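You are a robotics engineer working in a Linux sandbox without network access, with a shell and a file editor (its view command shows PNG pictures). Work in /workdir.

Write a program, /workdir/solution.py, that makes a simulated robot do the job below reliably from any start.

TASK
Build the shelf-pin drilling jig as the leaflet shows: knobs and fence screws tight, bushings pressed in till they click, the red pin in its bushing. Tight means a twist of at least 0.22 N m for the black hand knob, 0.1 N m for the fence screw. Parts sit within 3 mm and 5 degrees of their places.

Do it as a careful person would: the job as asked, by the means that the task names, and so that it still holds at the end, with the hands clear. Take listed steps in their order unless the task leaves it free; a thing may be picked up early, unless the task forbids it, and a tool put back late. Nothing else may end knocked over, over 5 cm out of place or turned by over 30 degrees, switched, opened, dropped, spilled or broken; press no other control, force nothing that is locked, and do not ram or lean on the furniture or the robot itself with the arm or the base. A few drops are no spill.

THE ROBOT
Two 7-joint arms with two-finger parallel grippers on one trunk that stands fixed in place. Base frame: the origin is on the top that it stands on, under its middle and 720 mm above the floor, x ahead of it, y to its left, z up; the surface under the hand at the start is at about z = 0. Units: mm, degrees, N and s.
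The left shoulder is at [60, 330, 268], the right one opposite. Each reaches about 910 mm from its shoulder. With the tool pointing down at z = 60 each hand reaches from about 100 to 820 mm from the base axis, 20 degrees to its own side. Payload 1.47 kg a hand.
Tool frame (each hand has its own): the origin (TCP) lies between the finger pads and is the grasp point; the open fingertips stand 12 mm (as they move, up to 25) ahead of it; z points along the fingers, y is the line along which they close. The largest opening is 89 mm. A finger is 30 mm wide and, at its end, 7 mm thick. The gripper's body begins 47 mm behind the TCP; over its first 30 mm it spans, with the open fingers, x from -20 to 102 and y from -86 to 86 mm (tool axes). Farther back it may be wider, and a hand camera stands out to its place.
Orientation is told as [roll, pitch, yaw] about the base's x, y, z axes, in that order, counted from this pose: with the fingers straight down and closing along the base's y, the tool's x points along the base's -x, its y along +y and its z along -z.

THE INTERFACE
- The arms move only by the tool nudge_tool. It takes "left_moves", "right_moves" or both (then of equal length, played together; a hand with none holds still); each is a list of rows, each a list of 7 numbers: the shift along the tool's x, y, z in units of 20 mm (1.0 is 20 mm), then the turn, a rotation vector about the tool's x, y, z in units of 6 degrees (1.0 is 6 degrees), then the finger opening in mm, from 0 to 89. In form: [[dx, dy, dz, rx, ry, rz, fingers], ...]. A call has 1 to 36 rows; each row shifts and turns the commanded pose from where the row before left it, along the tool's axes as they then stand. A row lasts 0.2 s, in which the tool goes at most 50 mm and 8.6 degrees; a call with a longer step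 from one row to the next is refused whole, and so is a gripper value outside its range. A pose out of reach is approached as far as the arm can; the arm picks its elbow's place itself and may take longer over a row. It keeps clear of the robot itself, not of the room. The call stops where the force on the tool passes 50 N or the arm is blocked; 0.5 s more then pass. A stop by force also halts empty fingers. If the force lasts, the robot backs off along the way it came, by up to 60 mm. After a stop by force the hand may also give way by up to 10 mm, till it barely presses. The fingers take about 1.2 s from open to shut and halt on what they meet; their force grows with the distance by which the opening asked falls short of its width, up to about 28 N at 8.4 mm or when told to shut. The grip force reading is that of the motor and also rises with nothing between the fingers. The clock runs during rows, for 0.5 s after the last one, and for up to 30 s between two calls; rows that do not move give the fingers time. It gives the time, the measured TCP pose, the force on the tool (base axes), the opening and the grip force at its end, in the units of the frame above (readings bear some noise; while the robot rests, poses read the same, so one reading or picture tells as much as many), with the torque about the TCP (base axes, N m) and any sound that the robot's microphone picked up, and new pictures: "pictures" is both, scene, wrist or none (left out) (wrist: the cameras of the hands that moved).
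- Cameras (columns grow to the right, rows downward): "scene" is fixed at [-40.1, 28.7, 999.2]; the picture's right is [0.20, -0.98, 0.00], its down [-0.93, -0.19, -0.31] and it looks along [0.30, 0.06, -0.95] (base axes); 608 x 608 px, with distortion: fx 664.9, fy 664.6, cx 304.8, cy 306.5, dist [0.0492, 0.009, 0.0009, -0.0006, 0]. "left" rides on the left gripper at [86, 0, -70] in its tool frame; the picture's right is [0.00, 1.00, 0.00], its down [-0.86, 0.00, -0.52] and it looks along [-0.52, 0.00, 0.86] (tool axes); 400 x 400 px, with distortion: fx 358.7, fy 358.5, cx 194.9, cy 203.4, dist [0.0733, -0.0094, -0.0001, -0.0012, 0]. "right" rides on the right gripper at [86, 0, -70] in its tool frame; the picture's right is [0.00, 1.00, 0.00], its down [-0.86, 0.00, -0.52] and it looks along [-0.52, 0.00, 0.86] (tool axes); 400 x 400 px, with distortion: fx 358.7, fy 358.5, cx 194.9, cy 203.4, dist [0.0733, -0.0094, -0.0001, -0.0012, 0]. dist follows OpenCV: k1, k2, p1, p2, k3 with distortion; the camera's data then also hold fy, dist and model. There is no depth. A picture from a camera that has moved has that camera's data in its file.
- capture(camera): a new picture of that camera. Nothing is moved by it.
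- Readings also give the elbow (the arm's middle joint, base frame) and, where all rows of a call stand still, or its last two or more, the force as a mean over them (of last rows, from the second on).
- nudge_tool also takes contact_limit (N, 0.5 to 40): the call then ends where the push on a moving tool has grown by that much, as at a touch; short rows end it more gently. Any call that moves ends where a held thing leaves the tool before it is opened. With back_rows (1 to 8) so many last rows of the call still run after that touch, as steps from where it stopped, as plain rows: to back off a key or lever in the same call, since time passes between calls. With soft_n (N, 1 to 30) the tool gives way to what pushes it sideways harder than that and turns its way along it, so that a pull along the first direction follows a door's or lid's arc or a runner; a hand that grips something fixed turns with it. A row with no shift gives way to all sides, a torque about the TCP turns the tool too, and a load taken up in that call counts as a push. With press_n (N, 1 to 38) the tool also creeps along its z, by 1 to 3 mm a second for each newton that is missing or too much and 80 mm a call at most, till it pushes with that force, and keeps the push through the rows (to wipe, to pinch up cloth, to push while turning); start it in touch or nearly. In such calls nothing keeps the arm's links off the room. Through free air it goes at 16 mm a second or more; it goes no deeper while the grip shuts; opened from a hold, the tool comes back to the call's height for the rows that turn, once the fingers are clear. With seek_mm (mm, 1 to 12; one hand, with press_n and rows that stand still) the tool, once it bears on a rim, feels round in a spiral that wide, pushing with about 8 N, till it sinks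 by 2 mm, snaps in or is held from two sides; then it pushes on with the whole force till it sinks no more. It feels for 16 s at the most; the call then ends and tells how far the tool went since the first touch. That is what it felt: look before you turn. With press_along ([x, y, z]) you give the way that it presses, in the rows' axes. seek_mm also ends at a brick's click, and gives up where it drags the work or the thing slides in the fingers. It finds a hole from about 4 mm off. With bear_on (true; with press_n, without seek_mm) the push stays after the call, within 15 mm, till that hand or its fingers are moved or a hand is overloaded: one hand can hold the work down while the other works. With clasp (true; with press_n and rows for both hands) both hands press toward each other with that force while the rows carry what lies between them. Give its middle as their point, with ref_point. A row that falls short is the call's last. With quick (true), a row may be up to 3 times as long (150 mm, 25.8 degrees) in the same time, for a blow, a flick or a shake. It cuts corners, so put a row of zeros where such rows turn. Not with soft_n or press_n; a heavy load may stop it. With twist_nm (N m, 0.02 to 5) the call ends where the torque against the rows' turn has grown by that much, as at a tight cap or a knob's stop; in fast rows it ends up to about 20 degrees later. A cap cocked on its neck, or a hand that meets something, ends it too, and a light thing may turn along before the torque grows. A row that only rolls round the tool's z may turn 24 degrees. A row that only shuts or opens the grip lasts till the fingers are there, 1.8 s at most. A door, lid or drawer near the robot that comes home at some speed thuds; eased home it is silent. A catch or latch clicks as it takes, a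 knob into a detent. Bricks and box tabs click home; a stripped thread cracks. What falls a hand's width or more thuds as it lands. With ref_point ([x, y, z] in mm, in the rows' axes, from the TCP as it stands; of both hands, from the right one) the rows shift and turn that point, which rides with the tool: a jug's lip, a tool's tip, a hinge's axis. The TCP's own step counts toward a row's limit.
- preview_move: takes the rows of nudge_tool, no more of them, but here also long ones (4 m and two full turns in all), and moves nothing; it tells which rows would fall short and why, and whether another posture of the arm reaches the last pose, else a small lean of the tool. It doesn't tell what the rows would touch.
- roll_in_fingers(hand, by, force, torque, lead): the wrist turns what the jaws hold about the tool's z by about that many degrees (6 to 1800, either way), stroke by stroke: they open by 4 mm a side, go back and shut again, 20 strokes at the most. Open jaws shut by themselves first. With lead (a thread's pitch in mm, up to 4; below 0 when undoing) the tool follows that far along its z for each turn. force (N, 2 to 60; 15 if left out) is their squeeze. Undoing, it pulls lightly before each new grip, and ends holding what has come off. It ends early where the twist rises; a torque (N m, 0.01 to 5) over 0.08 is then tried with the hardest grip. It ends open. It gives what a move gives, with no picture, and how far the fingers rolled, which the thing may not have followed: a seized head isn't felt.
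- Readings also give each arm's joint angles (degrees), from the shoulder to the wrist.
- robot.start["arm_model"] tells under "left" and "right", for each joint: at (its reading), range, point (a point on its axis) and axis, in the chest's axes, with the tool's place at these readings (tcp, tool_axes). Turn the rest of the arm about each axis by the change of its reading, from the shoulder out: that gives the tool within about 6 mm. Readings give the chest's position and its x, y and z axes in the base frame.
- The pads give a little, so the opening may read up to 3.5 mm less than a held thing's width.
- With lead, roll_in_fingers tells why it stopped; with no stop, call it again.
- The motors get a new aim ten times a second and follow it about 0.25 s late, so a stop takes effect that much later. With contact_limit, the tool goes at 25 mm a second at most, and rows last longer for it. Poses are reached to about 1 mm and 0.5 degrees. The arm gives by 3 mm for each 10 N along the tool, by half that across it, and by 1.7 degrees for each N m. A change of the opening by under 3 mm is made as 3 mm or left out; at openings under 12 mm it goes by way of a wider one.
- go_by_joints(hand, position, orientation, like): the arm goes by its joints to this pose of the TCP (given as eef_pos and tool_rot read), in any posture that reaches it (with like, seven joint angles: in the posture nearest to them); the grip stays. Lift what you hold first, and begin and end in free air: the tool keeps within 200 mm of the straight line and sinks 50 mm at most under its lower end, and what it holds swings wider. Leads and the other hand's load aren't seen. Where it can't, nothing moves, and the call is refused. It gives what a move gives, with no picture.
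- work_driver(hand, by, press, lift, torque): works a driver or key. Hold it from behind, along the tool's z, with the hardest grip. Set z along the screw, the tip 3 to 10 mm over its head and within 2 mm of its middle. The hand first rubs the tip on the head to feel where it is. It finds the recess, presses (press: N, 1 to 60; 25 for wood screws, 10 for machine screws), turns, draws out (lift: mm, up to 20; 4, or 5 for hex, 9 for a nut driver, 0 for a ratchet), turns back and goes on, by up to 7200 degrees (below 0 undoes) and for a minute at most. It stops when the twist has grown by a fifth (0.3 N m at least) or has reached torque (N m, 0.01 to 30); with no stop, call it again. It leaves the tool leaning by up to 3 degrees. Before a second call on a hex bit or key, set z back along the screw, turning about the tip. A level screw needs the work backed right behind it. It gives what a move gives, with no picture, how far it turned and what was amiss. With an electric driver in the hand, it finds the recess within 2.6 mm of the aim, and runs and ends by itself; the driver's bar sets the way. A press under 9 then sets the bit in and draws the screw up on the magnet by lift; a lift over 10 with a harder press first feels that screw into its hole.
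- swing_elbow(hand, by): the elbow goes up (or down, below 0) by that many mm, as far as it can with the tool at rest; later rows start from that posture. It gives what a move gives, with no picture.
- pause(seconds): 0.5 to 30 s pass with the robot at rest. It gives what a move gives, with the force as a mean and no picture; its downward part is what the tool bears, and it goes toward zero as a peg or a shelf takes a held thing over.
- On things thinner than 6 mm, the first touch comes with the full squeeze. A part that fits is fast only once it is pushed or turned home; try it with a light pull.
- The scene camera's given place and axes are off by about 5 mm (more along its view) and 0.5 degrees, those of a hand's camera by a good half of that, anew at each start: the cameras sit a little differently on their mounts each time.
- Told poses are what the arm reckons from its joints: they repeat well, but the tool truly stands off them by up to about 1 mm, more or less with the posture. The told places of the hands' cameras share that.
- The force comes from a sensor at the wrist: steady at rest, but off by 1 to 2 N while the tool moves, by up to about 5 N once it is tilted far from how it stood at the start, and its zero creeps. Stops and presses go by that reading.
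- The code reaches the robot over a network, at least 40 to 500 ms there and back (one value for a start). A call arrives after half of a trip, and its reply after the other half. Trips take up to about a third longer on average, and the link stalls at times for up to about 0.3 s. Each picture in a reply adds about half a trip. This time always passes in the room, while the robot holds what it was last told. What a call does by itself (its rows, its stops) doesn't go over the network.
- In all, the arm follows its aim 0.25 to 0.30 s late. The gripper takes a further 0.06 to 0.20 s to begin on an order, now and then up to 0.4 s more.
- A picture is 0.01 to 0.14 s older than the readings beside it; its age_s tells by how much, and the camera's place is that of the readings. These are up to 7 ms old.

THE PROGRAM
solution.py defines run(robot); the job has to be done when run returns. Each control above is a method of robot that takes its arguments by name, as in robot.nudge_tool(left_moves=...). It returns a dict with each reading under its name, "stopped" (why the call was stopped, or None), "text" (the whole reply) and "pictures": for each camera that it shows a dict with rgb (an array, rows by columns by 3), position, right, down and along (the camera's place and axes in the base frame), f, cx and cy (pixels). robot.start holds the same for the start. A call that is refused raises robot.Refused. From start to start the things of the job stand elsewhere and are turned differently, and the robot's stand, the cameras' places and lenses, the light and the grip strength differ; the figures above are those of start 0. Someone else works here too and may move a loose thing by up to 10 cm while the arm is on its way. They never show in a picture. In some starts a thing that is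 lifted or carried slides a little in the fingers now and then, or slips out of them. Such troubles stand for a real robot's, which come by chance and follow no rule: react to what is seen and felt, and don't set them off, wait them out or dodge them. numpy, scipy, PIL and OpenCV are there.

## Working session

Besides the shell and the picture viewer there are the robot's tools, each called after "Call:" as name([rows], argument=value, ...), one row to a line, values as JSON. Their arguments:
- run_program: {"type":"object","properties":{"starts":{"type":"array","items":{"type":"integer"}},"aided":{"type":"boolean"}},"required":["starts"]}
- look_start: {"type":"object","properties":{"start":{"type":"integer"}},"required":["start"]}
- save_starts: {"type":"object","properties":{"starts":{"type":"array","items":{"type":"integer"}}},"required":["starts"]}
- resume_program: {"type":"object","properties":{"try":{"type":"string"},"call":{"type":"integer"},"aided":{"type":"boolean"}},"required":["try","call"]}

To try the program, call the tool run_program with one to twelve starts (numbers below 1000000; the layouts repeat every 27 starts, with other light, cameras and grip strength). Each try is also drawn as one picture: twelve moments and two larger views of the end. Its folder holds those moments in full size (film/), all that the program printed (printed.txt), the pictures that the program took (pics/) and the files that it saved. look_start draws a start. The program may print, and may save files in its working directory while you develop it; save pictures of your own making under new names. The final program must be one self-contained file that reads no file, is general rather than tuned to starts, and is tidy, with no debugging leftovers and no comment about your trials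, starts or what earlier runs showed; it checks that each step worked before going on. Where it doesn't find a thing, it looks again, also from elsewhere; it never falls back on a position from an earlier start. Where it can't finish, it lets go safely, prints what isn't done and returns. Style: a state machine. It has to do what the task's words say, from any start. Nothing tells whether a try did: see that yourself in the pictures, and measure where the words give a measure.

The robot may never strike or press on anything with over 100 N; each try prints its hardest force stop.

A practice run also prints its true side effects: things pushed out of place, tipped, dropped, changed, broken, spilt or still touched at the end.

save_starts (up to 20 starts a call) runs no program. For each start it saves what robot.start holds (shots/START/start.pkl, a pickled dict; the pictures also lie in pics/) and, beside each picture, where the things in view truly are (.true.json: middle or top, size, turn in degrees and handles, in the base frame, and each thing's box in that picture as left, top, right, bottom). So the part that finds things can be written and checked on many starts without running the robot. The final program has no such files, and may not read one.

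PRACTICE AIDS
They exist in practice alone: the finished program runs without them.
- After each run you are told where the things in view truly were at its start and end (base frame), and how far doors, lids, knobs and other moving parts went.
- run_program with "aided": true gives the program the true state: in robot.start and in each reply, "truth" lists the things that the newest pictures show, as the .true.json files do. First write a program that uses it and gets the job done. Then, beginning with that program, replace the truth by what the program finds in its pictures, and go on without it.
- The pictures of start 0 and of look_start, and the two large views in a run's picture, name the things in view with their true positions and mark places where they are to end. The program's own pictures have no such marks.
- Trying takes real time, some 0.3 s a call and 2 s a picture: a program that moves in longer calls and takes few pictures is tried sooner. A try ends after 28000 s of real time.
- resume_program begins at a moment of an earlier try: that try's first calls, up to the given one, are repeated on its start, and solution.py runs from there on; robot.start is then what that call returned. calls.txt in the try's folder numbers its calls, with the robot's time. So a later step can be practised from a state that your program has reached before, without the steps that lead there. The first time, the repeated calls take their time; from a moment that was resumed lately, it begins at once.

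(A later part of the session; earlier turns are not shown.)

```bash
cd /workdir; cat src/d_kinds.py src/e_hand.py
```

```text
# ---------------------------------------------------------------- the things of the job

# size: half width, half length and height. tops: the heights at which its top may be met.
# bite: how far below its top the fingertips take it.
Kind = namedtuple("Kind", "name size outlines search tops bite body", defaults=[None])
# A round part: its colour, its cylinders as (radius, depth of the upper end, of the lower end), the
# tilts at which it can lie, and how much of its top end is left free when it is picked up lying.
Body = namedtuple("Body", "colour cylinders tilts free")


def board(name, size, colour, outlines, bite=0):
    return Kind(name, size, outlines, partial(find_board, size, colour), (size[2],), bite)


def disc(name, radius, score, outlines, tops, bite, body):
    return Kind(name, (radius, radius, body.cylinders[-1][2]), outlines, partial(find_round, score), tops, bite, body)


def holes(radius, ys, x=0, depth=0):
    return [circle(-radius, BRIGHT, centre=(x, y, -depth)) for y in ys]


BASE = board("base", (55, 146, BASE_TOP), "other",
             [rectangle((55, 146), BRIGHT, HIDDEN, 0.4), *holes(3.5, SCREW_YS, FENCE_X, 4)])
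BASE_CLOSE_UP = [rectangle((55, 146), BRIGHT, 0, 0.4), *BASE.outlines[1:]]
BAR = board("guide bar", (18, 143, 18), "ruddy",
            [rectangle((18, 143), RED, 18, 0.1), *holes(6.2, BUSHING_YS), *holes(4.4, STUD_YS)], 14)
FENCE = board("fence", (10, 100, 20), "other", [rectangle((10, 100), BRIGHT, HIDDEN, 0.3), *holes(3.3, SCREW_YS)], 12)
BUSHING_TRAY = board("bushing tray", (45, 72.5, 24), "other", [rectangle((45, 72.5), BRIGHT, HIDDEN, 0.3)])
PARTS_TRAY = board("parts tray", (45, 72.5, 18), "other", [rectangle((45, 72.5), BRIGHT, HIDDEN, 0.3)])
SPACER = disc("spacer", 14, spacer_score, [circle(13.7, BLUE, HIDDEN, (0, 0, -0.8)), circle(-4.6, BLUE, 0, (0, 0, -0.8))],
              (20,), 14, Body("blue", [(14, 0, 20)], (90,), 11))
WASHER = disc("washer", 12, washer_score, [circle(11.7, STEEL, 0.3)], (20, PEG_TOP, 2), 5,
              Body("steel", [(12, 0, 2)], (25, 50), 0))
LEANING_WASHER = WASHER._replace(name="leaning washer", outlines=[circle(11.7, STEEL, 0.3, tilt=29)], tops=(25.4,))
KNOB = disc("knob", 17, knob_score, [circle(7.6, BRIGHT), circle(-4.4, BRIGHT)], (22.5,), 13.5,
            Body("dark or brass", [(15.5, 0, 12), (9.5, 12, 22.5)], (53, 90, 180), 14.5))
BUSHING = disc("bushing", 9, bushing_score, [circle(8.6, STEEL, HIDDEN)], (33,), 6.5,
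               Body("steel", [(9, 0, 9), (6, 9, 25)], (80, 180), 12))
PIN = disc("pin", 9, pin_score, [circle(9, RED, 13.5, (0, 0, -1.5))], (49,), 13,
           Body("red or steel", [(9, 0, 15), (2.5, 15, 47)], (90, 180), 19))
SCREW = disc("screw", 5.4, screw_score, [circle(5.3, STEEL, HIDDEN, (0, 0, -0.5))], (38,), 7,
             Body("steel", [(5.4, 0, 4), (3, 4, 34)], (84, 180), 11))
DRIVER = Kind("driver", (21, 21, 220), [panel_end(PANEL_TOP, 1), panel_end(PANEL_FOOT, -1)], find_driver, (DRIVER_TOP,), 49.5)
UNIT_CIRCLE = circle(1, BRIGHT).points


class Thing:
    """A thing of some kind at some pose. Its colours fit by `score`, and this `share` of its edges shows.

    If it has fallen, its top leans towards its heading by `tilt`.
    """

    def __init__(self, kind, pose, score=1.0, share=1.0, tilt=0):
        self.kind, self.pose, self.score, self.share, self.tilt = kind, np.array(pose, float), score, share, tilt

    @property
    def is_round(self):
        return self.kind.body is not None

    @property
    def axes(self):
        return turn(self.pose[2]) @ turn(self.tilt, "y")

    def point(self, depth):
        """The point of its axis at this depth below its top."""
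        return self.pose[[0, 1, 3]] - depth * self.axes[:, 2]

    @property
    def middle(self):
        return self.point(self.kind.size[2] / 2)

    @property
    def blocks(self):
        x, y, height = self.kind.size
        if self.tilt:
            x, y, half = abs(turn(self.tilt, "y")) @ (x, y, height / 2)
            return [box((*self.middle[:2], self.pose[2], self.middle[2] + half), (x, y, 2 * half))]
        return post(self.pose, self.pose[3], x, height) if self.is_round else [box(self.pose, self.kind.size)]

    def solids(self, margin=0):
        """Points on the rims of each of its cylinders, swollen by the margin."""
        axes = self.axes
        return [np.vstack([self.pose[[0, 1, 3]] + ((radius + margin) * UNIT_CIRCLE - (0, 0, depth)) @ axes.T
                           for depth in (upper - margin, lower + margin)])
                for radius, upper, lower in self.kind.body.cylinders]

    def brass_face(self, eye):
        """Points round that end of a knob's brass core which shows to this eye, if one does."""
        return [self.point(depth) + radius * UNIT_CIRCLE @ self.axes.T for radius, depth, way in ((7.6, 0, 1), (8.5, 22.5, -1))
                if way * (eye - self.point(depth)) @ self.axes[:, 2] > 0]

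    def measured(self, views, reach=4, blocks=()):
        pose, share = fit(views, self.kind.outlines, self.pose, reach, blocks, (1, 1, not self.is_round, 0))
        return Thing(self.kind, pose, self.score, share)

    def shows_holes(self, views):
        """Whether a board's holes show where they should; its sides do not tell where it lies lengthwise."""
        pose, share = fit(views, self.kind.outlines[1:], self.pose, 2)
        return share > 0.35 and apart(pose, self.pose) < 2.5


def find(kind, views, centre, half, pegs=(), least=0.5, hints=(), tops=()):
    """The things of this kind that the views show round this place, best first."""
    guesses = [Thing(kind, *guess) for top in tops or kind.tops for guess in kind.search(views, centre, half, top)]
    things = [guess.measured(views, reach) for guess in (*guesses, *hints) for reach in (2, 5)]
    if kind is WASHER:
        things += [leaning_washer(views, guess, peg) for guess in guesses for peg in pegs
                   if 8 < apart(guess.pose, peg) < 24]
    found = []
    for thing in sorted(things, key=lambda thing: -thing.share * thing.score):
        if thing.share > least and all(apart(thing.pose, other.pose) > 1.7 * kind.size[0] for other in found):
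            found.append(thing)
    return found


def leaning_washer(views, washer, peg):
    """The washer, taken to lean with its high edge on this peg."""
    for reach in (5, 2):
        pose = (*washer.pose[:2], bearing(peg, washer.pose), *LEANING_WASHER.tops)
        washer = Thing(LEANING_WASHER, pose, washer.score).measured(views, reach)
    return washer


def fallen(kind, x, y, height, heading, tilt):
    """A thing with its middle at this place."""
    top = np.array([x, y, height]) + (turn(heading) @ turn(tilt, "y"))[:, 2] * kind.size[2] / 2
    return Thing(kind, (*top[:2], heading, top[2]), tilt=tilt)


def rest_height(kind, tilt):
    """How high a round part's middle is over what it rests on."""
    return -np.vstack(fallen(kind, 0, 0, 0, 0, tilt).solids())[:, 2].min()


def fit_fallen(kind, views, place, floor, step, blocks):
    """The round part, upright or not, whose silhouettes best fit the views round this place on this floor."""
    middle = np.array([[*place[:2], floor + 10]])
    views = sorted(views, key=lambda view: (not view.sees(middle)[0], np.linalg.norm(view.eye - middle)))[:5]
    chart = Chart(views, place, kind.size[2] / 2 + 24, floor + rest_height(kind, kind.body.tilts[0]), step, blocks)

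    def misfit(figures):
        thing = fallen(kind, *figures)
        inner, outer = ([points.clip((-np.inf, -np.inf, floor)) for points in thing.solids(margin)] for margin in (0, 3))
        brass = chart.contrast("brass", thing.brass_face, outer) if kind is KNOB else 0
        return -chart.contrast(kind.body.colour, lambda eye: inner, outer) - brass / 3

    def refined(figures, steps):
        moves = np.diag(steps)[np.nonzero(steps)[0]]
        best = minimize(lambda amounts: misfit(figures + amounts @ moves), np.zeros(len(moves)), method="Nelder-Mead",
                        options={"initial_simplex": np.eye(len(moves) + 1, len(moves), -1), "xatol": 0.05, "fatol": 0.003})
        return best.fun, figures + best.x @ moves

    guesses = [(*place[:2], top - kind.size[2] / 2, 0, 0) for top in kind.tops if 0 < top - floor < kind.size[2]]
    for tilt in (0, *kind.body.tilts):
        choice = [(*place[:2], floor + rest_height(kind, tilt), heading, tilt) for heading in range(0, 180, 20)]
        heading = min(choice, key=misfit)[3]
        guesses += [(*choice[0][:3], heading + flip, tilt) for flip in ((0, 180) if tilt % 180 else (0,))]
    fits = [refined(np.array(guess), (4, 4, 0, 15 * (guess[4] % 180 > 0), 0)) for guess in guesses]
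    fits += [refined(figures, (-2, -2, 0, -8, 0)) for _, figures in fits if figures[4] % 180]
    propped = [refined(figures, (1, 1, 2, 5, -10)) for _, figures in sorted(fits, key=itemgetter(0))[:3] if figures[4] % 180]
    fits += [(value + 0.05, figures) for value, figures in propped if figures[2] > floor + rest_height(kind, figures[4]) - 1.5]
    best = min(fits, key=itemgetter(0))
    thing = fallen(kind, *best[1])
    thing.score = -best[0]
    return thing


def find_fallen(kind, views, centre, half, floor_at, blocks):
    """The round parts of this kind, fallen or not, that show outside the blocks round this place, best first."""
    body, spots = kind.body, []
    span = np.hypot(kind.size[0], kind.size[2] / 2)
    filled = sum(2 * radius * (lower - upper + 4) for radius, upper, lower in body.cylinders) / (np.pi * span ** 2)
    for floor in (0, BASE_TOP, BUSHING_TRAY.size[2]):
        chart = Chart(views, centre, np.add(half, 35), floor + rest_height(kind, body.tilts[0]), 2, blocks)
        around = np.nan_to_num(chart.ring(body.colour, span + 3, span + 9, 0.2))
        score = (chart.ring(body.colour, 0, span, 0.4) + chart.ring(body.colour, 0, span / 2, 0.3)) / 2 - around
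        spots += [(value, pose, floor) for pose, value in chart.peaks([score], filled / 4, 12, half) if floor_at(pose) == floor]
    things = [fit_fallen(kind, views, pose, floor, 1, blocks) for _, pose, floor in sorted(spots, reverse=True)[:10]]
    return sorted((thing for thing in things if thing.score > 0.4), key=lambda thing: -thing.score)


# ---------------------------------------------------------------- the hands

DOWN = np.diag([-1.0, 1.0, -1.0])
SHOULDERS = {"left": (60, 330), "right": (60, -330)}
WIDE, ALONG = 89, -90
LOW, HIGH = 160, 320
FOLDED, STRETCHED = 188, 700
PARKS = {"left": (300, 540, HIGH), "right": (300, -540, HIGH)}
PARKED_JOINTS = {"left": [10, -42, -36, 129, -23, 87, 73], "right": [10, -42, -36, 129, -23, 87, -107]}

# A held thing: its kind, its width between the fingers, where the middle of its top lies in tool axes,
# its heading less the tool's yaw, the hand's place and yaw when it took the thing, its tilt (AWRY
# if that is not known), and how often it has failed to go into its seat.
Load = namedtuple("Load", "kind width offset skew origin yaw tilt failures", defaults=[0, 0])
AWRY = 1


def fingertips(opening):
    """How far the fingertips stand ahead of the TCP."""
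    return np.interp(opening, (28, 36, 45, 60, 89), (25.2, 24.6, 23.5, 21.2, 12.3))


def hand_shape(opening):
    """Points that fill the fingers and the body of a hand, in tool axes."""
    half, tip = opening / 2, fingertips(opening)
    finger = np.vstack([lattice((-14.5, half, tip - 7.5), (14.5, half + 7, tip), 4),
                        lattice((-15, half, tip - 38), (15, half + 13.5, tip - 7.5), 5),
                        lattice((-20, half, -47), (20, half + 24, tip - 38), 12),
                        lattice((-20, 0, -77), (20, half + 42, -47), 12)])
    return np.vstack([finger, finger * (1, -1, 1), lattice((20, -35, -110), (110, 35, -47), 18),
                      lattice((-45, -45, -250), (45, 45, -77), 30)])


class Hand:
    """An arm with its gripper and its camera. The tool points down unless it is swung; its yaw is not wrapped."""

    def __init__(self, robot, side):
        self.robot, self.side, self.reply = robot, side, robot.start
        self.correction, self.bias, self.lens_to_tcp = np.zeros(6), np.zeros(3), None
        self.aim, self.axes, self.load = self.tcp, self.tool, None
        self.opening, self.is_swung = min(WIDE, float(self.width)), False

    def reading(self, name):
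        return np.array(self.reply[f"{self.side}_{name}"], float)

    @property
    def tcp(self):
        return self.reading("eef_pos") - self.bias

    @property
    def tool(self):
        return Rotation.from_euler("xyz", self.reading("tool_rot"), degrees=True).as_matrix() @ DOWN

    @property
    def width(self):
        return self.reading("gripper_width")

    @property
    def twist(self):
        return self.reading("wrist_torque")[2]

    @property
    def heard_click(self):
        return any(sound in str(self.reply.get("heard")) for sound in ("click", "snap"))

    @property
    def yaw(self):
        """The yaw that is thought commanded, with as many whole turns as the wrist has made."""
        wrist = self.joints[6] * (1 if self.side == "left" else -1)
        near = bearing(SHOULDERS[self.side], self.tcp) - 180 + wrist
        return near + wrap(bearing((0, 0), -self.axes[:2, 0]) - near, 360)

    @property
    def joints(self):
        return self.reading("joint angles")

    @property
    def is_parked(self):
        return np.linalg.norm(self.aim - PARKS[self.side]) < 10

    def reaches(self, place):
        """Whether the arm stretches as far as this place."""
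        return np.hypot(apart(place, SHOULDERS[self.side]), place[2] - 32) < STRETCHED

    def yaw_range(self, place):
        """The yaws that the wrist allows over this place."""
        azimuth = bearing(SHOULDERS[self.side], place)
        return azimuth - 345, azimuth - 12

    def allowed_yaw(self, place, yaw):
        """The yaw over this place that comes nearest to the given one."""
        low, high = self.yaw_range(place)
        return np.clip((low + high) / 2 + wrap(yaw - (low + high) / 2, 360), low + 1, high - 1)

    def shape(self, place, axes, opening=None):
        """Points that fill the hand and its load with the TCP at this place."""
        points = hand_shape(self.width if opening is None else opening)
        if self.load:
            x, y, height = self.load.kind.size
            own = lattice((-x, -y, -height), (x, y, 0), 20) @ (DOWN @ turn(self.load.skew)).T
            points = np.vstack([points, self.load.offset + own])
        return place + points @ axes.T

    def note(self, reply, astray=False):
        """Takes in a reply, draws the pose that is thought commanded towards the measured one, and checks the load."""
        self.reply = reply
        error = Rotation.from_matrix(self.tool @ self.axes.T).as_rotvec()
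        astray = astray or np.linalg.norm(self.tcp - self.aim) > 3 or np.degrees(np.linalg.norm(error)) > 4
        if astray or np.linalg.norm(self.reading("contact_force")) < 2.5:
            trust = 1 if astray else 0.5
            self.aim = self.aim + trust * (self.tcp - self.aim)
            self.axes = Rotation.from_rotvec(trust * error).as_matrix() @ self.axes
        if self.load and self.width < self.load.width - 3.5:
            name, self.load = self.load.kind.name, None
            raise Trouble(f"the {name} has slipped from the fingers")

    def play(self, path, **options):
        """Runs a list of (place, tool axes) as rows; tells whether the robot stopped it."""
        for first in range(0, len(path), 36):
            rows = []
            for place, axes in path[first:first + 36]:
                shift = self.axes.T @ (place - self.aim) / 20
                spin = Rotation.from_matrix(self.axes.T @ axes).as_rotvec(degrees=True) / 6
                rows.append([float(value) for value in (*shift, *spin, self.opening)])
                self.aim, self.axes = place, axes
            self.reply = self.robot.nudge_tool(**{f"{self.side}_moves": rows}, **options)
            if self.reply["stopped"]:
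                break
        self.note(self.reply, astray=bool(self.reply["stopped"]))
        return bool(self.reply["stopped"])

    def line(self, waypoints, step, spin=8):
        """The path through a list of (place, yaw), in short enough rows."""
        path, start, yaw = [], self.aim, self.yaw
        for end, end_yaw in waypoints:
            end = np.array(end, float)
            count = int(np.ceil(max(np.linalg.norm(end - start) / step, abs(end_yaw - yaw) / spin, 1)))
            places, yaws = np.linspace(start, end, count + 1)[1:], np.linspace(yaw, end_yaw, count + 1)[1:]
            path += [(place, turn(angle) @ DOWN) for place, angle in zip(places, yaws)]
            start, yaw = end, end_yaw
        return path

    def follow(self, path, **options):
        """Plays a path till the arm gets to its end or the robot stops it; tells whether it did that."""
        end, axes = path[-1]
        for _ in range(3):
            if self.play(path, **options):
                return True
            gap, path = np.linalg.norm(self.tcp - end), path[-1:]
            if gap < 6:
                return False
            if gap > 40 or np.degrees(Rotation.from_matrix(axes.T @ self.axes).magnitude()) > 8:
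                break
        raise OutOfReach(f"the {self.side} hand did not get to its place")

    def move(self, *waypoints, step=40):
        """Goes through free air by a list of (place, yaw)."""
        path = self.line(waypoints, step)
        if self.follow(path + path[-1:]):
            raise Trouble(f"the {self.side} hand was stopped on its way")

    def settle(self, place, yaw):
        """Goes a short way, and corrects till the hand and the foot of its load are measured to be there."""
        place, foot = np.array(place, float), (0, 0, -max(60, self.load.kind.size[2] if self.load else 0))
        self.move((place, yaw), step=15)
        for _ in range(4):
            shift, error = place - self.tcp, Rotation.from_matrix(turn(yaw) @ DOWN @ self.tool.T).as_rotvec()
            worst = max(np.linalg.norm(shift * (1, 1, 0.5)), np.linalg.norm((shift + np.cross(error, foot))[:2]))
            if worst < 0.5 and np.degrees(np.linalg.norm(error)) < 0.5:
                break
            self.play([(self.aim + 0.6 * shift, Rotation.from_rotvec(0.6 * error).as_matrix() @ self.axes)])

    def glide(self, place, step, limit=None, **options):
        """Goes straight to a place without turning; tells whether a touch of `limit` newtons ended that."""
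        places = np.linspace(self.aim, place, int(np.linalg.norm(place - self.aim) / step) + 2)[1:]
        return self.follow([(place, self.axes) for place in places], **({"contact_limit": limit} if limit else {}), **options)

    def slide(self, height, step, limit=None):
        """Glides up or down."""
        return self.glide(np.array([*self.aim[:2], height]), step, limit)

    def swing(self, place, axes):
        """Goes straight through free air to a pose in which the tool need not point down."""
        spin = Rotation.from_matrix(axes @ self.axes.T).as_rotvec(degrees=True)
        count = int(max(np.linalg.norm(place - self.aim) / 20, np.linalg.norm(spin) / 5)) + 1
        path = [(self.aim + part * (place - self.aim), Rotation.from_rotvec(part * spin, degrees=True).as_matrix() @ self.axes)
                for part in np.linspace(0, 1, count + 1)[1:]]
        if self.follow(path + path[-1:]):
            raise Trouble(f"the {self.side} hand was stopped on its way")

    def stand_up(self):
        """Draws a swung hand back along its fingers, and points it down again."""
        if self.axes[2, 2] > -0.99:
            with suppress(OutOfReach):
                self.swing(self.aim - 170 * self.axes[:, 2], self.axes)
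            self.swing(self.aim, Rotation.align_vectors([0, 0, -1], self.axes[:, 2])[0].as_matrix() @ self.axes)

    def roll(self, angle, spin=23, **options):
        """Turns clockwise, seen from above; tells whether the robot stopped that."""
        angles = np.linspace(0, angle, int(abs(angle) / spin) + 2)[1:]
        return self.play([(self.aim, self.axes @ turn(part)) for part in angles], **options)

    def seek(self):
        """Feels round for a hole with the held thing, and pushes it in."""
        rows = [[0, 0, 0, 0, 0, 0, self.opening]] * 2
        self.note(self.robot.nudge_tool(**{f"{self.side}_moves": rows}, press_n=6, seek_mm=3), astray=True)

    def take_posture(self, joints):
        """Brings the arm into the posture nearest to these joint angles, with the tool where it is."""
        pose = {"position": self.reading("eef_pos").tolist(), "orientation": self.reading("tool_rot").tolist()}
        self.note(self.robot.go_by_joints(hand=self.side, like=[float(angle) for angle in joints], **pose), astray=True)

    def swing_out(self):
        """Swings the elbow outwards, so that the arm can fold further."""
        if self.joints[2] > -25:
            self.is_swung = True
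            self.take_posture(self.joints + (-45 - self.joints[2]) * np.array([-0.7, 0, 1, 0, 1, 0, -0.7]))

    def unwind(self):
        """Gives the parked arm its usual posture, with the elbow out of the other arm's way."""
        self.is_swung = False
        if abs(self.joints - PARKED_JOINTS[self.side]).max() > 15:
            self.take_posture(PARKED_JOINTS[self.side])

    def grip(self, opening):
        self.opening = opening
        self.play([(self.aim, self.axes)])

    def look(self):
        picture = self.robot.capture(camera=self.side)["pictures"][self.side]
        tcp, half, tip = self.tcp, self.width / 2, fingertips(self.width)
        if self.lens_to_tcp is not None:
            tcp[:2] = (picture["position"] + camera_axes(picture) @ self.lens_to_tcp)[:2]
        margin = 7 if self.lens_to_tcp is None else 1.5
        fingers = [Block(tcp, self.tool, np.array([-15, low, -60]) - margin, np.array([15, high, tip]) + margin)
                   for low, high in ((half, half + 40), (-half - 40, -half))]
        return View(picture, self.correction, tcp, self.tool, fingers)

    def calibrate(self, views, correction):
        """Takes the camera's correction, and ties the pose readings to the camera's poses in these views."""
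        matrix = np.vstack([np.c_[np.eye(3, 2), camera_axes(view.picture)] for view in views])
        gaps = np.concatenate([view.tcp - view.picture["position"] for view in views])
        solution = np.linalg.lstsq(matrix, gaps, rcond=None)[0]
        self.correction, self.lens_to_tcp = correction, solution[2:]
        self.shift_readings((*solution[:2], 0))

    def shift_readings(self, excess):
        self.bias, self.aim = self.bias + excess, self.aim - excess
```

```bash
cd /workdir; sed -n 1,380p src/f_build.py
```

```text
# ---------------------------------------------------------------- the job

# Where a part belongs on the jig. rim: the height of its top as its foot meets the stud or the hole.
# mark: the outline of what receives it, with that outline's height.
Seat = namedtuple("Seat", "kind x y rim top mark")
SPACER_SEATS = [Seat(SPACER, BAR_X, y, STUD_TOP + 20, SPACER_TOP, None) for y in STUD_YS]
BAR_SEAT = Seat(BAR, BAR_X, 0, STUD_TOP + 18, BAR_TOP, None)
WASHER_SEATS = [Seat(WASHER, BAR_X, y, STUD_TOP + 2, WASHER_TOP, None) for y in STUD_YS]
KNOB_SEATS = [Seat(KNOB, BAR_X, y, STUD_TOP + 22.5, KNOB_TOP, None) for y in STUD_YS]
BUSHING_SEATS = [Seat(BUSHING, BAR_X, y, BAR_TOP + 25, BUSHING_TOP, (holes(6.2, [0]), BAR_TOP)) for y in BUSHING_YS]
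PIN_SEAT = Seat(PIN, BAR_X, BUSHING_YS[-1], BUSHING_TOP + 47, PIN_TOP, (BUSHING.outlines, BUSHING_TOP))
FENCE_SEAT = Seat(FENCE, FENCE_X, 0, BASE_TOP + 20, FENCE_TOP, None)
SCREW_SEATS = [Seat(SCREW, FENCE_X, y, FENCE_TOP + 34, LOOSE_SCREW_TOP, (holes(3.3, [0]), FENCE_TOP)) for y in SCREW_YS]

# The places, round the one aimed at, at which a part is tried on its seat.
PECKS = [np.zeros(2)] + [spot((0, 0, angle + 30 * ring), 1.2 * ring, 0) for ring in (1, 1.75) for angle in range(0, 360, 60)]
LOOKOUTS, OVERLOOK = [(330, 180), (380, 60), (280, 290), (450, 180)], (60, 130)
# Places and yaws from which a hand sees the rear of the bench and the foot of its own arm.
REAR_LOOKOUTS = {"left": [((150, 150), -180), ((267, 405), -160), ((60, 550), -90)],
                 "right": [((150, -150), -180), ((267, -405), -200), ((60, -550), -270)]}
# The bench's rear begins at this x; a hand gets there by a gate on either side of its own column.
REAR, GATE_YAW, GATES = 100, -180, {"left": [(70, 150), (220, 540)], "right": [(70, -150), (220, -540)]}
POLE = post((0, 0), 600, 55, 600)
COLUMNS = POLE + [
    block for x, y in SHOULDERS.values()
    for block in (*post((x, y), 150, 51, 150), *post((x, y), 600, 75, 450), box((x - 80, y, 0, 60), (35, 25, 60)))]
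FLANGES = [block for place in SHOULDERS.values() for block in post(place, 12, 60, 12)]
WITHIN_REACH = (270, 0), (390, 680)
HANDOVER = np.array([290, 0, 330])
HALF_TURNS = np.arange(-720, 361, 180)
ATTEMPTS = 12


def plan_pushes(start, goal, tray, posts):
    """First pushes, best first, that lead a flat washer between the posts (x, y, radius) to the goal.

    Gives the end of each push, and how far to the side of the washer the shut fingers go behind it.
    A push is better if the fingers can rest on the tray from its start.
    """
    def margin(points):
        return (PARTS_TRAY.size[:2] - abs((points - tray[:2]) @ turn(tray[2])[:2, :2])).min(-1)

    nodes = np.array([start, goal, *(spot(tray, x, y) for x in range(-36, 13, 6) for y in range(-63, 64, 7))])
    lengths = np.linalg.norm(nodes - nodes[:, None], axis=2, keepdims=True) + 1e-9
    ways = (nodes - nodes[:, None]) / lengths
    lefts = ways[..., ::-1] * (-1, 1)
    ahead, aside = (np.einsum("ijk,ipk->ijp", axis, posts[:, :2] - nodes[:, None]) for axis in (ways, lefts))
    washer = np.where(ahead > 0, np.hypot(np.maximum(ahead - lengths, 0), aside) - WASHER.size[0], np.inf)
    beyond = np.maximum(0, np.maximum(-35 - ahead, ahead - lengths + 8))
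    sides, costs = (0, 4, -4, 8, -8), []
    for side in sides:
        room = (np.minimum(washer, np.hypot(beyond, np.maximum(0, abs(aside - side) - 15))) - posts[:, 2]).min(2)
        overlap = np.max([margin(nodes[:, None] - 16 * ways + (side + edge) * lefts) for edge in (-13, 13)], 0)
        costs.append(1 + lengths[..., 0] / 200 + 3 / room.clip(1e-3, 6) + 4 * ramp(overlap, 5, 1) + abs(side) / 100)
    best = np.where((lengths[..., 0] > 1) & (margin(nodes) > 3 + lengths[..., 0] / 14), np.min(costs, 0), np.inf)
    rest = np.where(np.arange(len(nodes)) == 1, 0, np.inf)
    for _ in range(5):
        rest = np.minimum(rest, (best + rest).min(1))
    totals = best[0] + rest
    return [(nodes[k], sides[np.argmin(costs, 0)[0, k]]) for k in np.argsort(totals)[:30] if totals[k] < 30]


class Builder:
    """What is known about the bench, and the steps of the job."""

    def __init__(self, robot):
        self.robot, self.left, self.right = robot, Hand(robot, "left"), Hand(robot, "right")
        self.jig, self.bench, self.seated, self.things, self.leaflet = None, None, [], [], []
        self.doubted, self.first_views, self.jig_views, self.troubles = [], [], [], []
        self.wanted, self.unchecked, self.stand = None, None, None

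    # ------------------------------------------------------------ knowing where things are

    def pose_of(self, seat):
        return np.array([*spot(self.jig, seat.x, seat.y), self.jig[2], seat.top])

    @property
    def trays(self):
        return [thing for thing in self.things if thing.kind in (BUSHING_TRAY, PARTS_TRAY)]

    @property
    def tray(self):
        for thing in self.things:
            if thing.kind is PARTS_TRAY:
                return thing
        raise Trouble("the parts tray is not in sight")

    @property
    def pegs(self):
        return [spot(thing.pose, *peg) for thing in self.things if thing.kind is PARTS_TRAY for peg in PEGS]

    def floor_at(self, place):
        """The height of the table, the base or the tray under this place."""
        low = np.array([[*place[:2], 1]])
        return max([0] + [thing.pose[3] for thing in (Thing(BASE, self.jig), *self.trays) if clearance(low, thing.blocks) < 0])

    def jig_blocks(self, jig):
        """The studs and the seated parts of a jig with this pose."""
        parts = [Thing(seat.kind, (*spot(jig, seat.x, seat.y), jig[2], seat.top)) for seat in self.seated]
        studs = [post(spot(jig, BAR_X, y), STUD_TOP, 4, STUD_TOP - BASE_TOP) for y in STUD_YS]
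        return [block for blocks in studs + [part.blocks for part in parts] for block in blocks]

    def obstacles(self, but=(), margin=0):
        """The blocks of all that is known; but for the base and the trays, they are swollen by the margin."""
        if self.jig is None:
            return COLUMNS
        things = [thing for thing in self.things if thing not in but]
        floors = Thing(BASE, self.jig).blocks + [thing.blocks[0] for thing in things if thing in self.trays]
        blocks = [part for thing in things if thing not in self.trays for part in thing.blocks]
        blocks += [box((*thing.pose[:2], self.bench[2], STAND_TOP), STAND_SIZE) for thing in things if thing.kind is DRIVER]
        blocks += [part for peg in self.pegs for part in post(peg, PEG_TOP, PEG_RADIUS, PEG_TOP)]
        return floors + swollen(blocks + COLUMNS + self.leaflet + self.jig_blocks(self.jig), margin)

    def fit_jig(self, view, jig, reach, blocks=()):
        """The pose of the jig, measured by its base and the parts on it, and the share of their edges that shows."""
        parts = [outline._replace(points=outline.points + (seat.x, seat.y, seat.top - BASE_TOP))
                 for seat in self.seated if seat.kind in (BAR, BUSHING, FENCE) for outline in seat.kind.outlines]
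        blocks = [*self.jig_blocks(jig), *blocks]
        whole, share = fit([view], BASE_CLOSE_UP + parts, jig, reach, blocks, (1, 1, 1, 0))
        base, own_share = fit([view], BASE_CLOSE_UP, whole, 2, blocks, (1, 1, 1, 0))
        return base if own_share > 0.7 and apart(base, whole) < 2 else whole, share

    def spot_jig(self, view, centre, half):
        """The pose of the jig, if this view shows it anywhere round this place."""
        if BAR_SEAT not in self.seated:
            return next((base.pose for base in find(BASE, [view], centre, half) if base.score > 0.4), None)
        guesses = find_board(BASE.size, "not table", [view], centre, half, BASE_TOP)[:3]
        fits = [self.fit_jig(view, (*spot(guess, x, y), *guess[2:]), 6)
                for guess, _ in guesses for x in (-6, 6) for y in range(-30, 31, 10)]
        return next((pose for pose, share in sorted(fits, key=lambda pair: -pair[1]) if share > 0.55), None)

    def look_from(self, hand, place, height, yaw=ALONG):
        self.travel(hand, (*place[:2], height), yaw)
        view = hand.look()
        view.blocks += self.leaflet
        return view

    def find_jig(self):
        """Finds the base, looking from one place after another."""
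        self.use(self.left, WIDE)
        for lookout in LOOKOUTS:
            view = self.look_from(self.left, lookout, HIGH)
            jig = self.spot_jig(view, lookout, (170, 260))
            if jig is not None:
                self.jig, self.bench = jig, jig if self.bench is None else self.bench
                self.things = self.things or find(BAR, [view], spot(jig, 130, 0), 130, least=0.3)[:1]
                return
        raise Trouble("the base is not in sight")

    def calibrate(self, hand):
        """Learns how the camera sits from views all round the base, and the fingertips' height by touch."""
        self.use(hand, WIDE)
        middle = spot(self.jig, 30, 0)
        low, high = hand.yaw_range(middle)
        yaws = [yaw for yaw in range(90, -451, -90) if low - 5 < yaw < high + 5]
        views = [self.look_from(hand, middle, 130, yaw) for yaw in yaws]
        views += [self.look_from(hand, middle - 50 * turn(yaw)[:2, 0], 250, yaw) for yaw in yaws[::-1] if yaw % 180 == 0]
        bars = [(BAR.outlines, thing.pose) for thing in self.things if thing.kind is BAR]
        correction, _ = fit_mount(views, [(BASE_CLOSE_UP, self.jig), *bars])
        for view in views:
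            view.remount(correction)
        pose, share = fit(views, BASE_CLOSE_UP, self.jig, 10, free=(1, 1, 1, 0))
        if share < 0.7:
            raise Trouble("the views of the base do not agree")
        self.jig = pose
        hand.calibrate(views, correction)
        hand.opening = 24
        self.travel(hand, (*spot(self.jig, -23, 0), BASE_TOP + 33), ALONG)
        hand.slide(BASE_TOP + 18, 0.7, 2.5)
        excess = hand.tcp[2] - fingertips(hand.width) - BASE_TOP
        if abs(excess) > 2.5:
            raise Trouble("the base is not felt")
        hand.shift_readings((0, 0, excess))
        hand.slide(LOW, 30)

    def survey(self):
        """Looks over the bench and notes all that is not yet on the jig; at every third attempt from other places."""
        attempt = len(self.troubles) + 1
        shift = spot((0, 0, 43 * attempt), 35 * (attempt % 3 == 0), 0)
        sights = []
        for hand, places in ((self.left, [(30, 340), (80, 420), (130, 340), (130, 130), OVERLOOK]),
                             (self.right, [(60, -440), (10, -220), (110, -190)])):
            self.use(hand, WIDE)
            lookouts = [(spot(self.bench, *place) + shift, ALONG) for place in places] + REAR_LOOKOUTS[hand.side]
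            sights.append([self.look_from(hand, place, HIGH, yaw) for place, yaw in lookouts])
        left, middle, right, everywhere = sights[0][:3], sights[0][3:5], sights[1][1:3], sum(sights, [])
        self.leaflet = self.leaflet or find_leaflet(left + middle, spot(self.bench, 250, 0), (100, 160))
        for view in everywhere:
            view.blocks += COLUMNS + self.leaflet + self.jig_blocks(self.jig)
        self.things, missed = self.trays, []
        for kind, count, views, centre, half in (
                (BUSHING_TRAY, 1, left, (30, 280), 80), (PARTS_TRAY, 1, right, (30, -280), 80),
                (BAR, 1, middle, (60, 0), (210, 160)), (FENCE, 1, middle, (60, 0), (210, 160)),
                (SPACER, 2, left + middle, (90, 170), (240, 320)), (KNOB, 2, left + middle, (90, 170), (240, 320)),
                (BUSHING, 6, left + middle, (50, 170), (200, 320)), (PIN, 1, right, (30, -250), 170),
                (WASHER, 2, right, (30, -250), 170), (SCREW, 2, right, (30, -250), 170),
                (DRIVER, 1, right, (110, -260), 150)):
            count -= sum(known.kind is kind for known in (*self.things, *self.seated, self.unchecked) if known)
            if count > 0:
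                found = self.sift(find(kind, views, spot(self.bench, *centre), half, self.pegs, 0.4))[:count]
                self.things += found
                if sum(not self.doubts(thing) for thing in found) < count or kind is self.wanted:
                    missed.append((kind, found, count))
        for kind, found, count in missed:
            self.search_bench(kind, everywhere, found, count)
        self.first_views = self.first_views or everywhere

    def search_bench(self, kind, views, found, count):
        """Makes up the count of a kind, of which these are found in their usual places, from all over the bench."""
        region = spot(self.bench, 30, -65), (240, 470)
        self.things = [thing for thing in self.things if thing not in found]
        found = self.sift(found + find(kind, views, *region, self.pegs, 0.4))[:count]
        sure = [thing for thing in found if min(thing.share, thing.score) > 0.7 and not self.doubts(thing)]
        if len(sure) < count:
            found = self.sift(found + self.search_fallen(kind, views, region, sure))
        self.things += found[:count]

    def search_fallen(self, kind, views, region, sure):
        """Leads to a fallen part that is not one of the sure ones, first from what has changed since earlier views."""
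        earlier = self.first_views if kind.body else self.jig_views if kind is self.wanted else []
        changes = [view.since(first, darker=kind is not FENCE)
                   for view in views for first in earlier if apart(view.eye, first.eye) < 8]
        if not kind.body:
            guesses = kind.search(changes, self.jig[:2], 150, kind.size[2] + BASE_TOP / 2) if changes else []
            return [Thing(kind, (*pose[:3], self.floor_at(pose) + kind.size[2]), score, 0.7)
                    for pose, score in guesses if score > 0.4]
        masks = self.obstacles(margin=4) + swollen([part for thing in sure for part in thing.blocks], 3)
        leads = self.sift(find_fallen(kind, changes, *WITHIN_REACH, self.floor_at, masks)) if changes else []
        if all(map(self.doubts, leads)):
            leads += find_fallen(kind, views, *region, self.floor_at, masks + swollen(FLANGES, 6))
        return leads

    def sift(self, things):
        """The things, best first, without those that would reach into something or into a better one."""
        solids = [box(other.pose, other.kind.size) for other in (Thing(BASE, self.jig), *self.things) if not other.is_round]
        solids += self.jig_blocks(self.jig) + COLUMNS + swollen(self.leaflet, 20)
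        pegs = [block for peg in self.pegs for block in post(peg, 40, PEG_RADIUS, 40)]
        kept = []
        for thing in sorted(things, key=self.merit, reverse=True):
            room = clearance(thing.point(1)[None], solids + pegs * (thing.kind.size != WASHER.size))
            rivals = kept + [other for other in self.things if other.is_round and self.merit(other) > self.merit(thing)]
            if room >= (0 if thing.is_round else 5) and all(apart(thing.middle, other.middle) > 16 for other in rivals):
                kept.append(thing)
        return kept

    def doubts(self, thing):
        """How often something like this thing has turned out not to be there."""
        alike = [other for other in self.doubted if (thing.tilt > 0) == (other.tilt > 0)]
        return sum(apart(thing.middle, other.middle) < (15 if thing.tilt else 6) for other in alike)

    def merit(self, thing):
        return thing.share * thing.score - 0.25 * self.doubts(thing)

    def sight_jig(self, hand, seat, height=LOW):
        """Goes over the seat and measures the jig from there; gives the view."""
        self.use(hand)
        for _ in range(3):
            pose = self.pose_of(seat)
            view = self.look_from(hand, pose, height, pose[2] + ALONG)
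            jig, share = self.fit_jig(view, self.jig, 5, self.load_in(hand, view).blocks if hand.load else [])
            if share < 0.6:
                jig = self.spot_jig(self.look_from(hand, spot(self.jig, 0, 60), HIGH), self.jig[:2], 130)
            self.jig = self.jig if jig is None else jig
            if share >= 0.6 and apart(self.pose_of(seat), pose) < 4:
                return view
        raise Trouble("the jig is not where it was")

    @staticmethod
    def load_in(hand, view):
        """The held thing, where it is thought to be in this view."""
        x, y, top = view.tcp + view.tool @ hand.load.offset
        return Thing(hand.load.kind, (x, y, bearing((0, 0), -view.tool[:2, 0]) + hand.load.skew, top))

    def is_seen_on(self, hand, seat, proud):
        """Looks, from two heights if need be, whether the part is on its seat or stands this proud of it."""
        for height in (LOW, LOW + 40):
            view = self.sight_jig(hand, seat, height)
            expected = Thing(seat.kind, self.pose_of(seat) + (0, 0, 0, proud))
            seen = expected.measured([view], 2, self.jig_blocks(self.jig))
            if seen.share > 0.4 and apart(seen.pose, expected.pose) < 2 and (seen.is_round or seen.shows_holes([view])):
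                return True
        return False

    # ------------------------------------------------------------ moving about

    def other(self, hand):
        return self.right if hand is self.left else self.left

    def use(self, hand, opening=None):
        """Gets the other hand out of this one's way."""
        self.park(self.other(hand))
        if opening and not hand.load:
            hand.opening = opening

    def park(self, hand):
        if not hand.is_parked:
            self.travel(hand, PARKS[hand.side], ALONG)
            hand.unwind()

    def travel(self, hand, place, yaw):
        """Goes up, across and down; close to its own shoulder, the arm swings its elbow out before it goes down."""
        if self.leaflet and clearance(hand.shape(place, turn(yaw) @ DOWN), self.leaflet) < -10:
            raise Trouble(f"the {hand.side} hand has no room by the leaflet")
        route = self.plan_route(hand, place, yaw)
        if route and place[2] < LOW + 50 and apart(place, SHOULDERS[hand.side]) < FOLDED + 30:
            hand.move(*route)
            hand.swing_out()
            route = []
        hand.move(*route, (place, yaw))

    def plan_route(self, hand, place, yaw):
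        """The first route, up and across to over a place, that keeps clear of all tall things."""
        if apart(hand.aim, place) < 8 and abs(hand.yaw - yaw) < 6:
            return []
        tall = [part for part in self.obstacles() if part.origin[2] + part.high[2] > PIN_TOP + 5]
        routes = []
        for level in (LOW, HIGH):
            first, last = max(level, hand.aim[2]), max(level, place[2])
            up, over = (*hand.aim[:2], max(first, last)), (*place[:2], max(first, last))
            routes.append([(up, hand.yaw), (over, yaw)])
            routes.append([(up, hand.yaw), (over, np.clip(hand.yaw, *hand.yaw_range(place))), (over, yaw)])
            if self.jig is not None and self.other(hand).is_parked:
                pivot = spot(self.jig, 30, 0)
                turns = np.clip((hand.yaw, yaw), *hand.yaw_range(pivot))
                routes.append([((*hand.aim[:2], first), hand.yaw), ((*pivot, first), turns[0]),
                               ((*pivot, last), turns[1]), ((*place[:2], last), yaw)])
        if min(hand.aim[0], place[0]) < REAR:
            routes += [[(up, hand.yaw), ((*gate, HIGH), GATE_YAW), (over, yaw)] for gate in GATES[hand.side]]
        routes = [route for route in routes if all(hand.reaches(at) for at, _ in route)] or routes

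        def room(route):
            steps = hand.line(route, 30, 15)[len(hand.line(route[:1], 30, 15)) - 1:]
            return min(15, *(clearance(hand.shape(*step)[::3], tall) for step in steps))

        return routes[0] if room(routes[0]) >= 15 else max(routes, key=lambda route: round(room(route) / 3))

    # ------------------------------------------------------------ taking things

    def next_thing(self, kind):
        """The thing of this kind to take next. Washers on pegs come first, then the one nearest the tray's corner."""
        choice = [thing for thing in self.things if thing.kind.size == kind.size]
        if not choice:
            raise Trouble(f"no {kind.name} is in sight")
        if kind is WASHER:
            corner = self.corner(self.right)
            choice.sort(key=lambda washer: (washer.pose[3] != PEG_TOP, apart(washer.pose, corner)))
        return choice[0]

    def hand_for(self, kind):
        """The hand that holds a thing, else the nearer one, unless only the other can take it with the tool upright."""
        for hand in (self.left, self.right):
            if hand.load:
                return hand
        reaches = {hand: apart(self.next_thing(kind).pose, SHOULDERS[hand.side]) for hand in (self.left, self.right)}
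        swaps = sum(isinstance(trouble, OutOfReach) for trouble in self.troubles)
        swaps += 130 < min(reaches.values()) < FOLDED and max(reaches.values()) < STRETCHED
        return sorted(reaches, key=reaches.get)[int(swaps % 2)]

    def roomiest_yaw(self, hand, places, yaws, opening, but):
        """The yaw at which the hand has most room with its TCP at these places, and that room."""
        low, high = hand.yaw_range(places[0])
        tips = places[0][2] - fingertips(opening)
        blocks = [part for part in self.obstacles(but)
                  if part.origin[2] + part.high[2] > tips and clearance(np.array(places), [part]) < 200]

        def room(yaw):
            sweep = np.linspace(GATE_YAW, yaw, 8) if places[0][0] < REAR else []
            return min(9, *(clearance(hand.shape(place, turn(yaw) @ DOWN, opening), blocks) for place in places),
                       *(clearance(hand.shape(places[0], turn(angle) @ DOWN, opening), POLE) for angle in sweep))

        rooms = {yaw: room(yaw) for yaw in [yaw for yaw in yaws if low < yaw < high] or yaws}
        yaw = max(rooms, key=lambda yaw: rooms[yaw] - abs(yaw - ALONG) / 150)
        return yaw, rooms[yaw]

    def grip_pose(self, hand, thing):
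        """The place of the TCP and the yaw at which the thing is to be gripped."""
        x, y, heading, top = thing.pose
        place = np.array([x, y, top - thing.kind.bite + fingertips(2 * thing.kind.size[0])])
```

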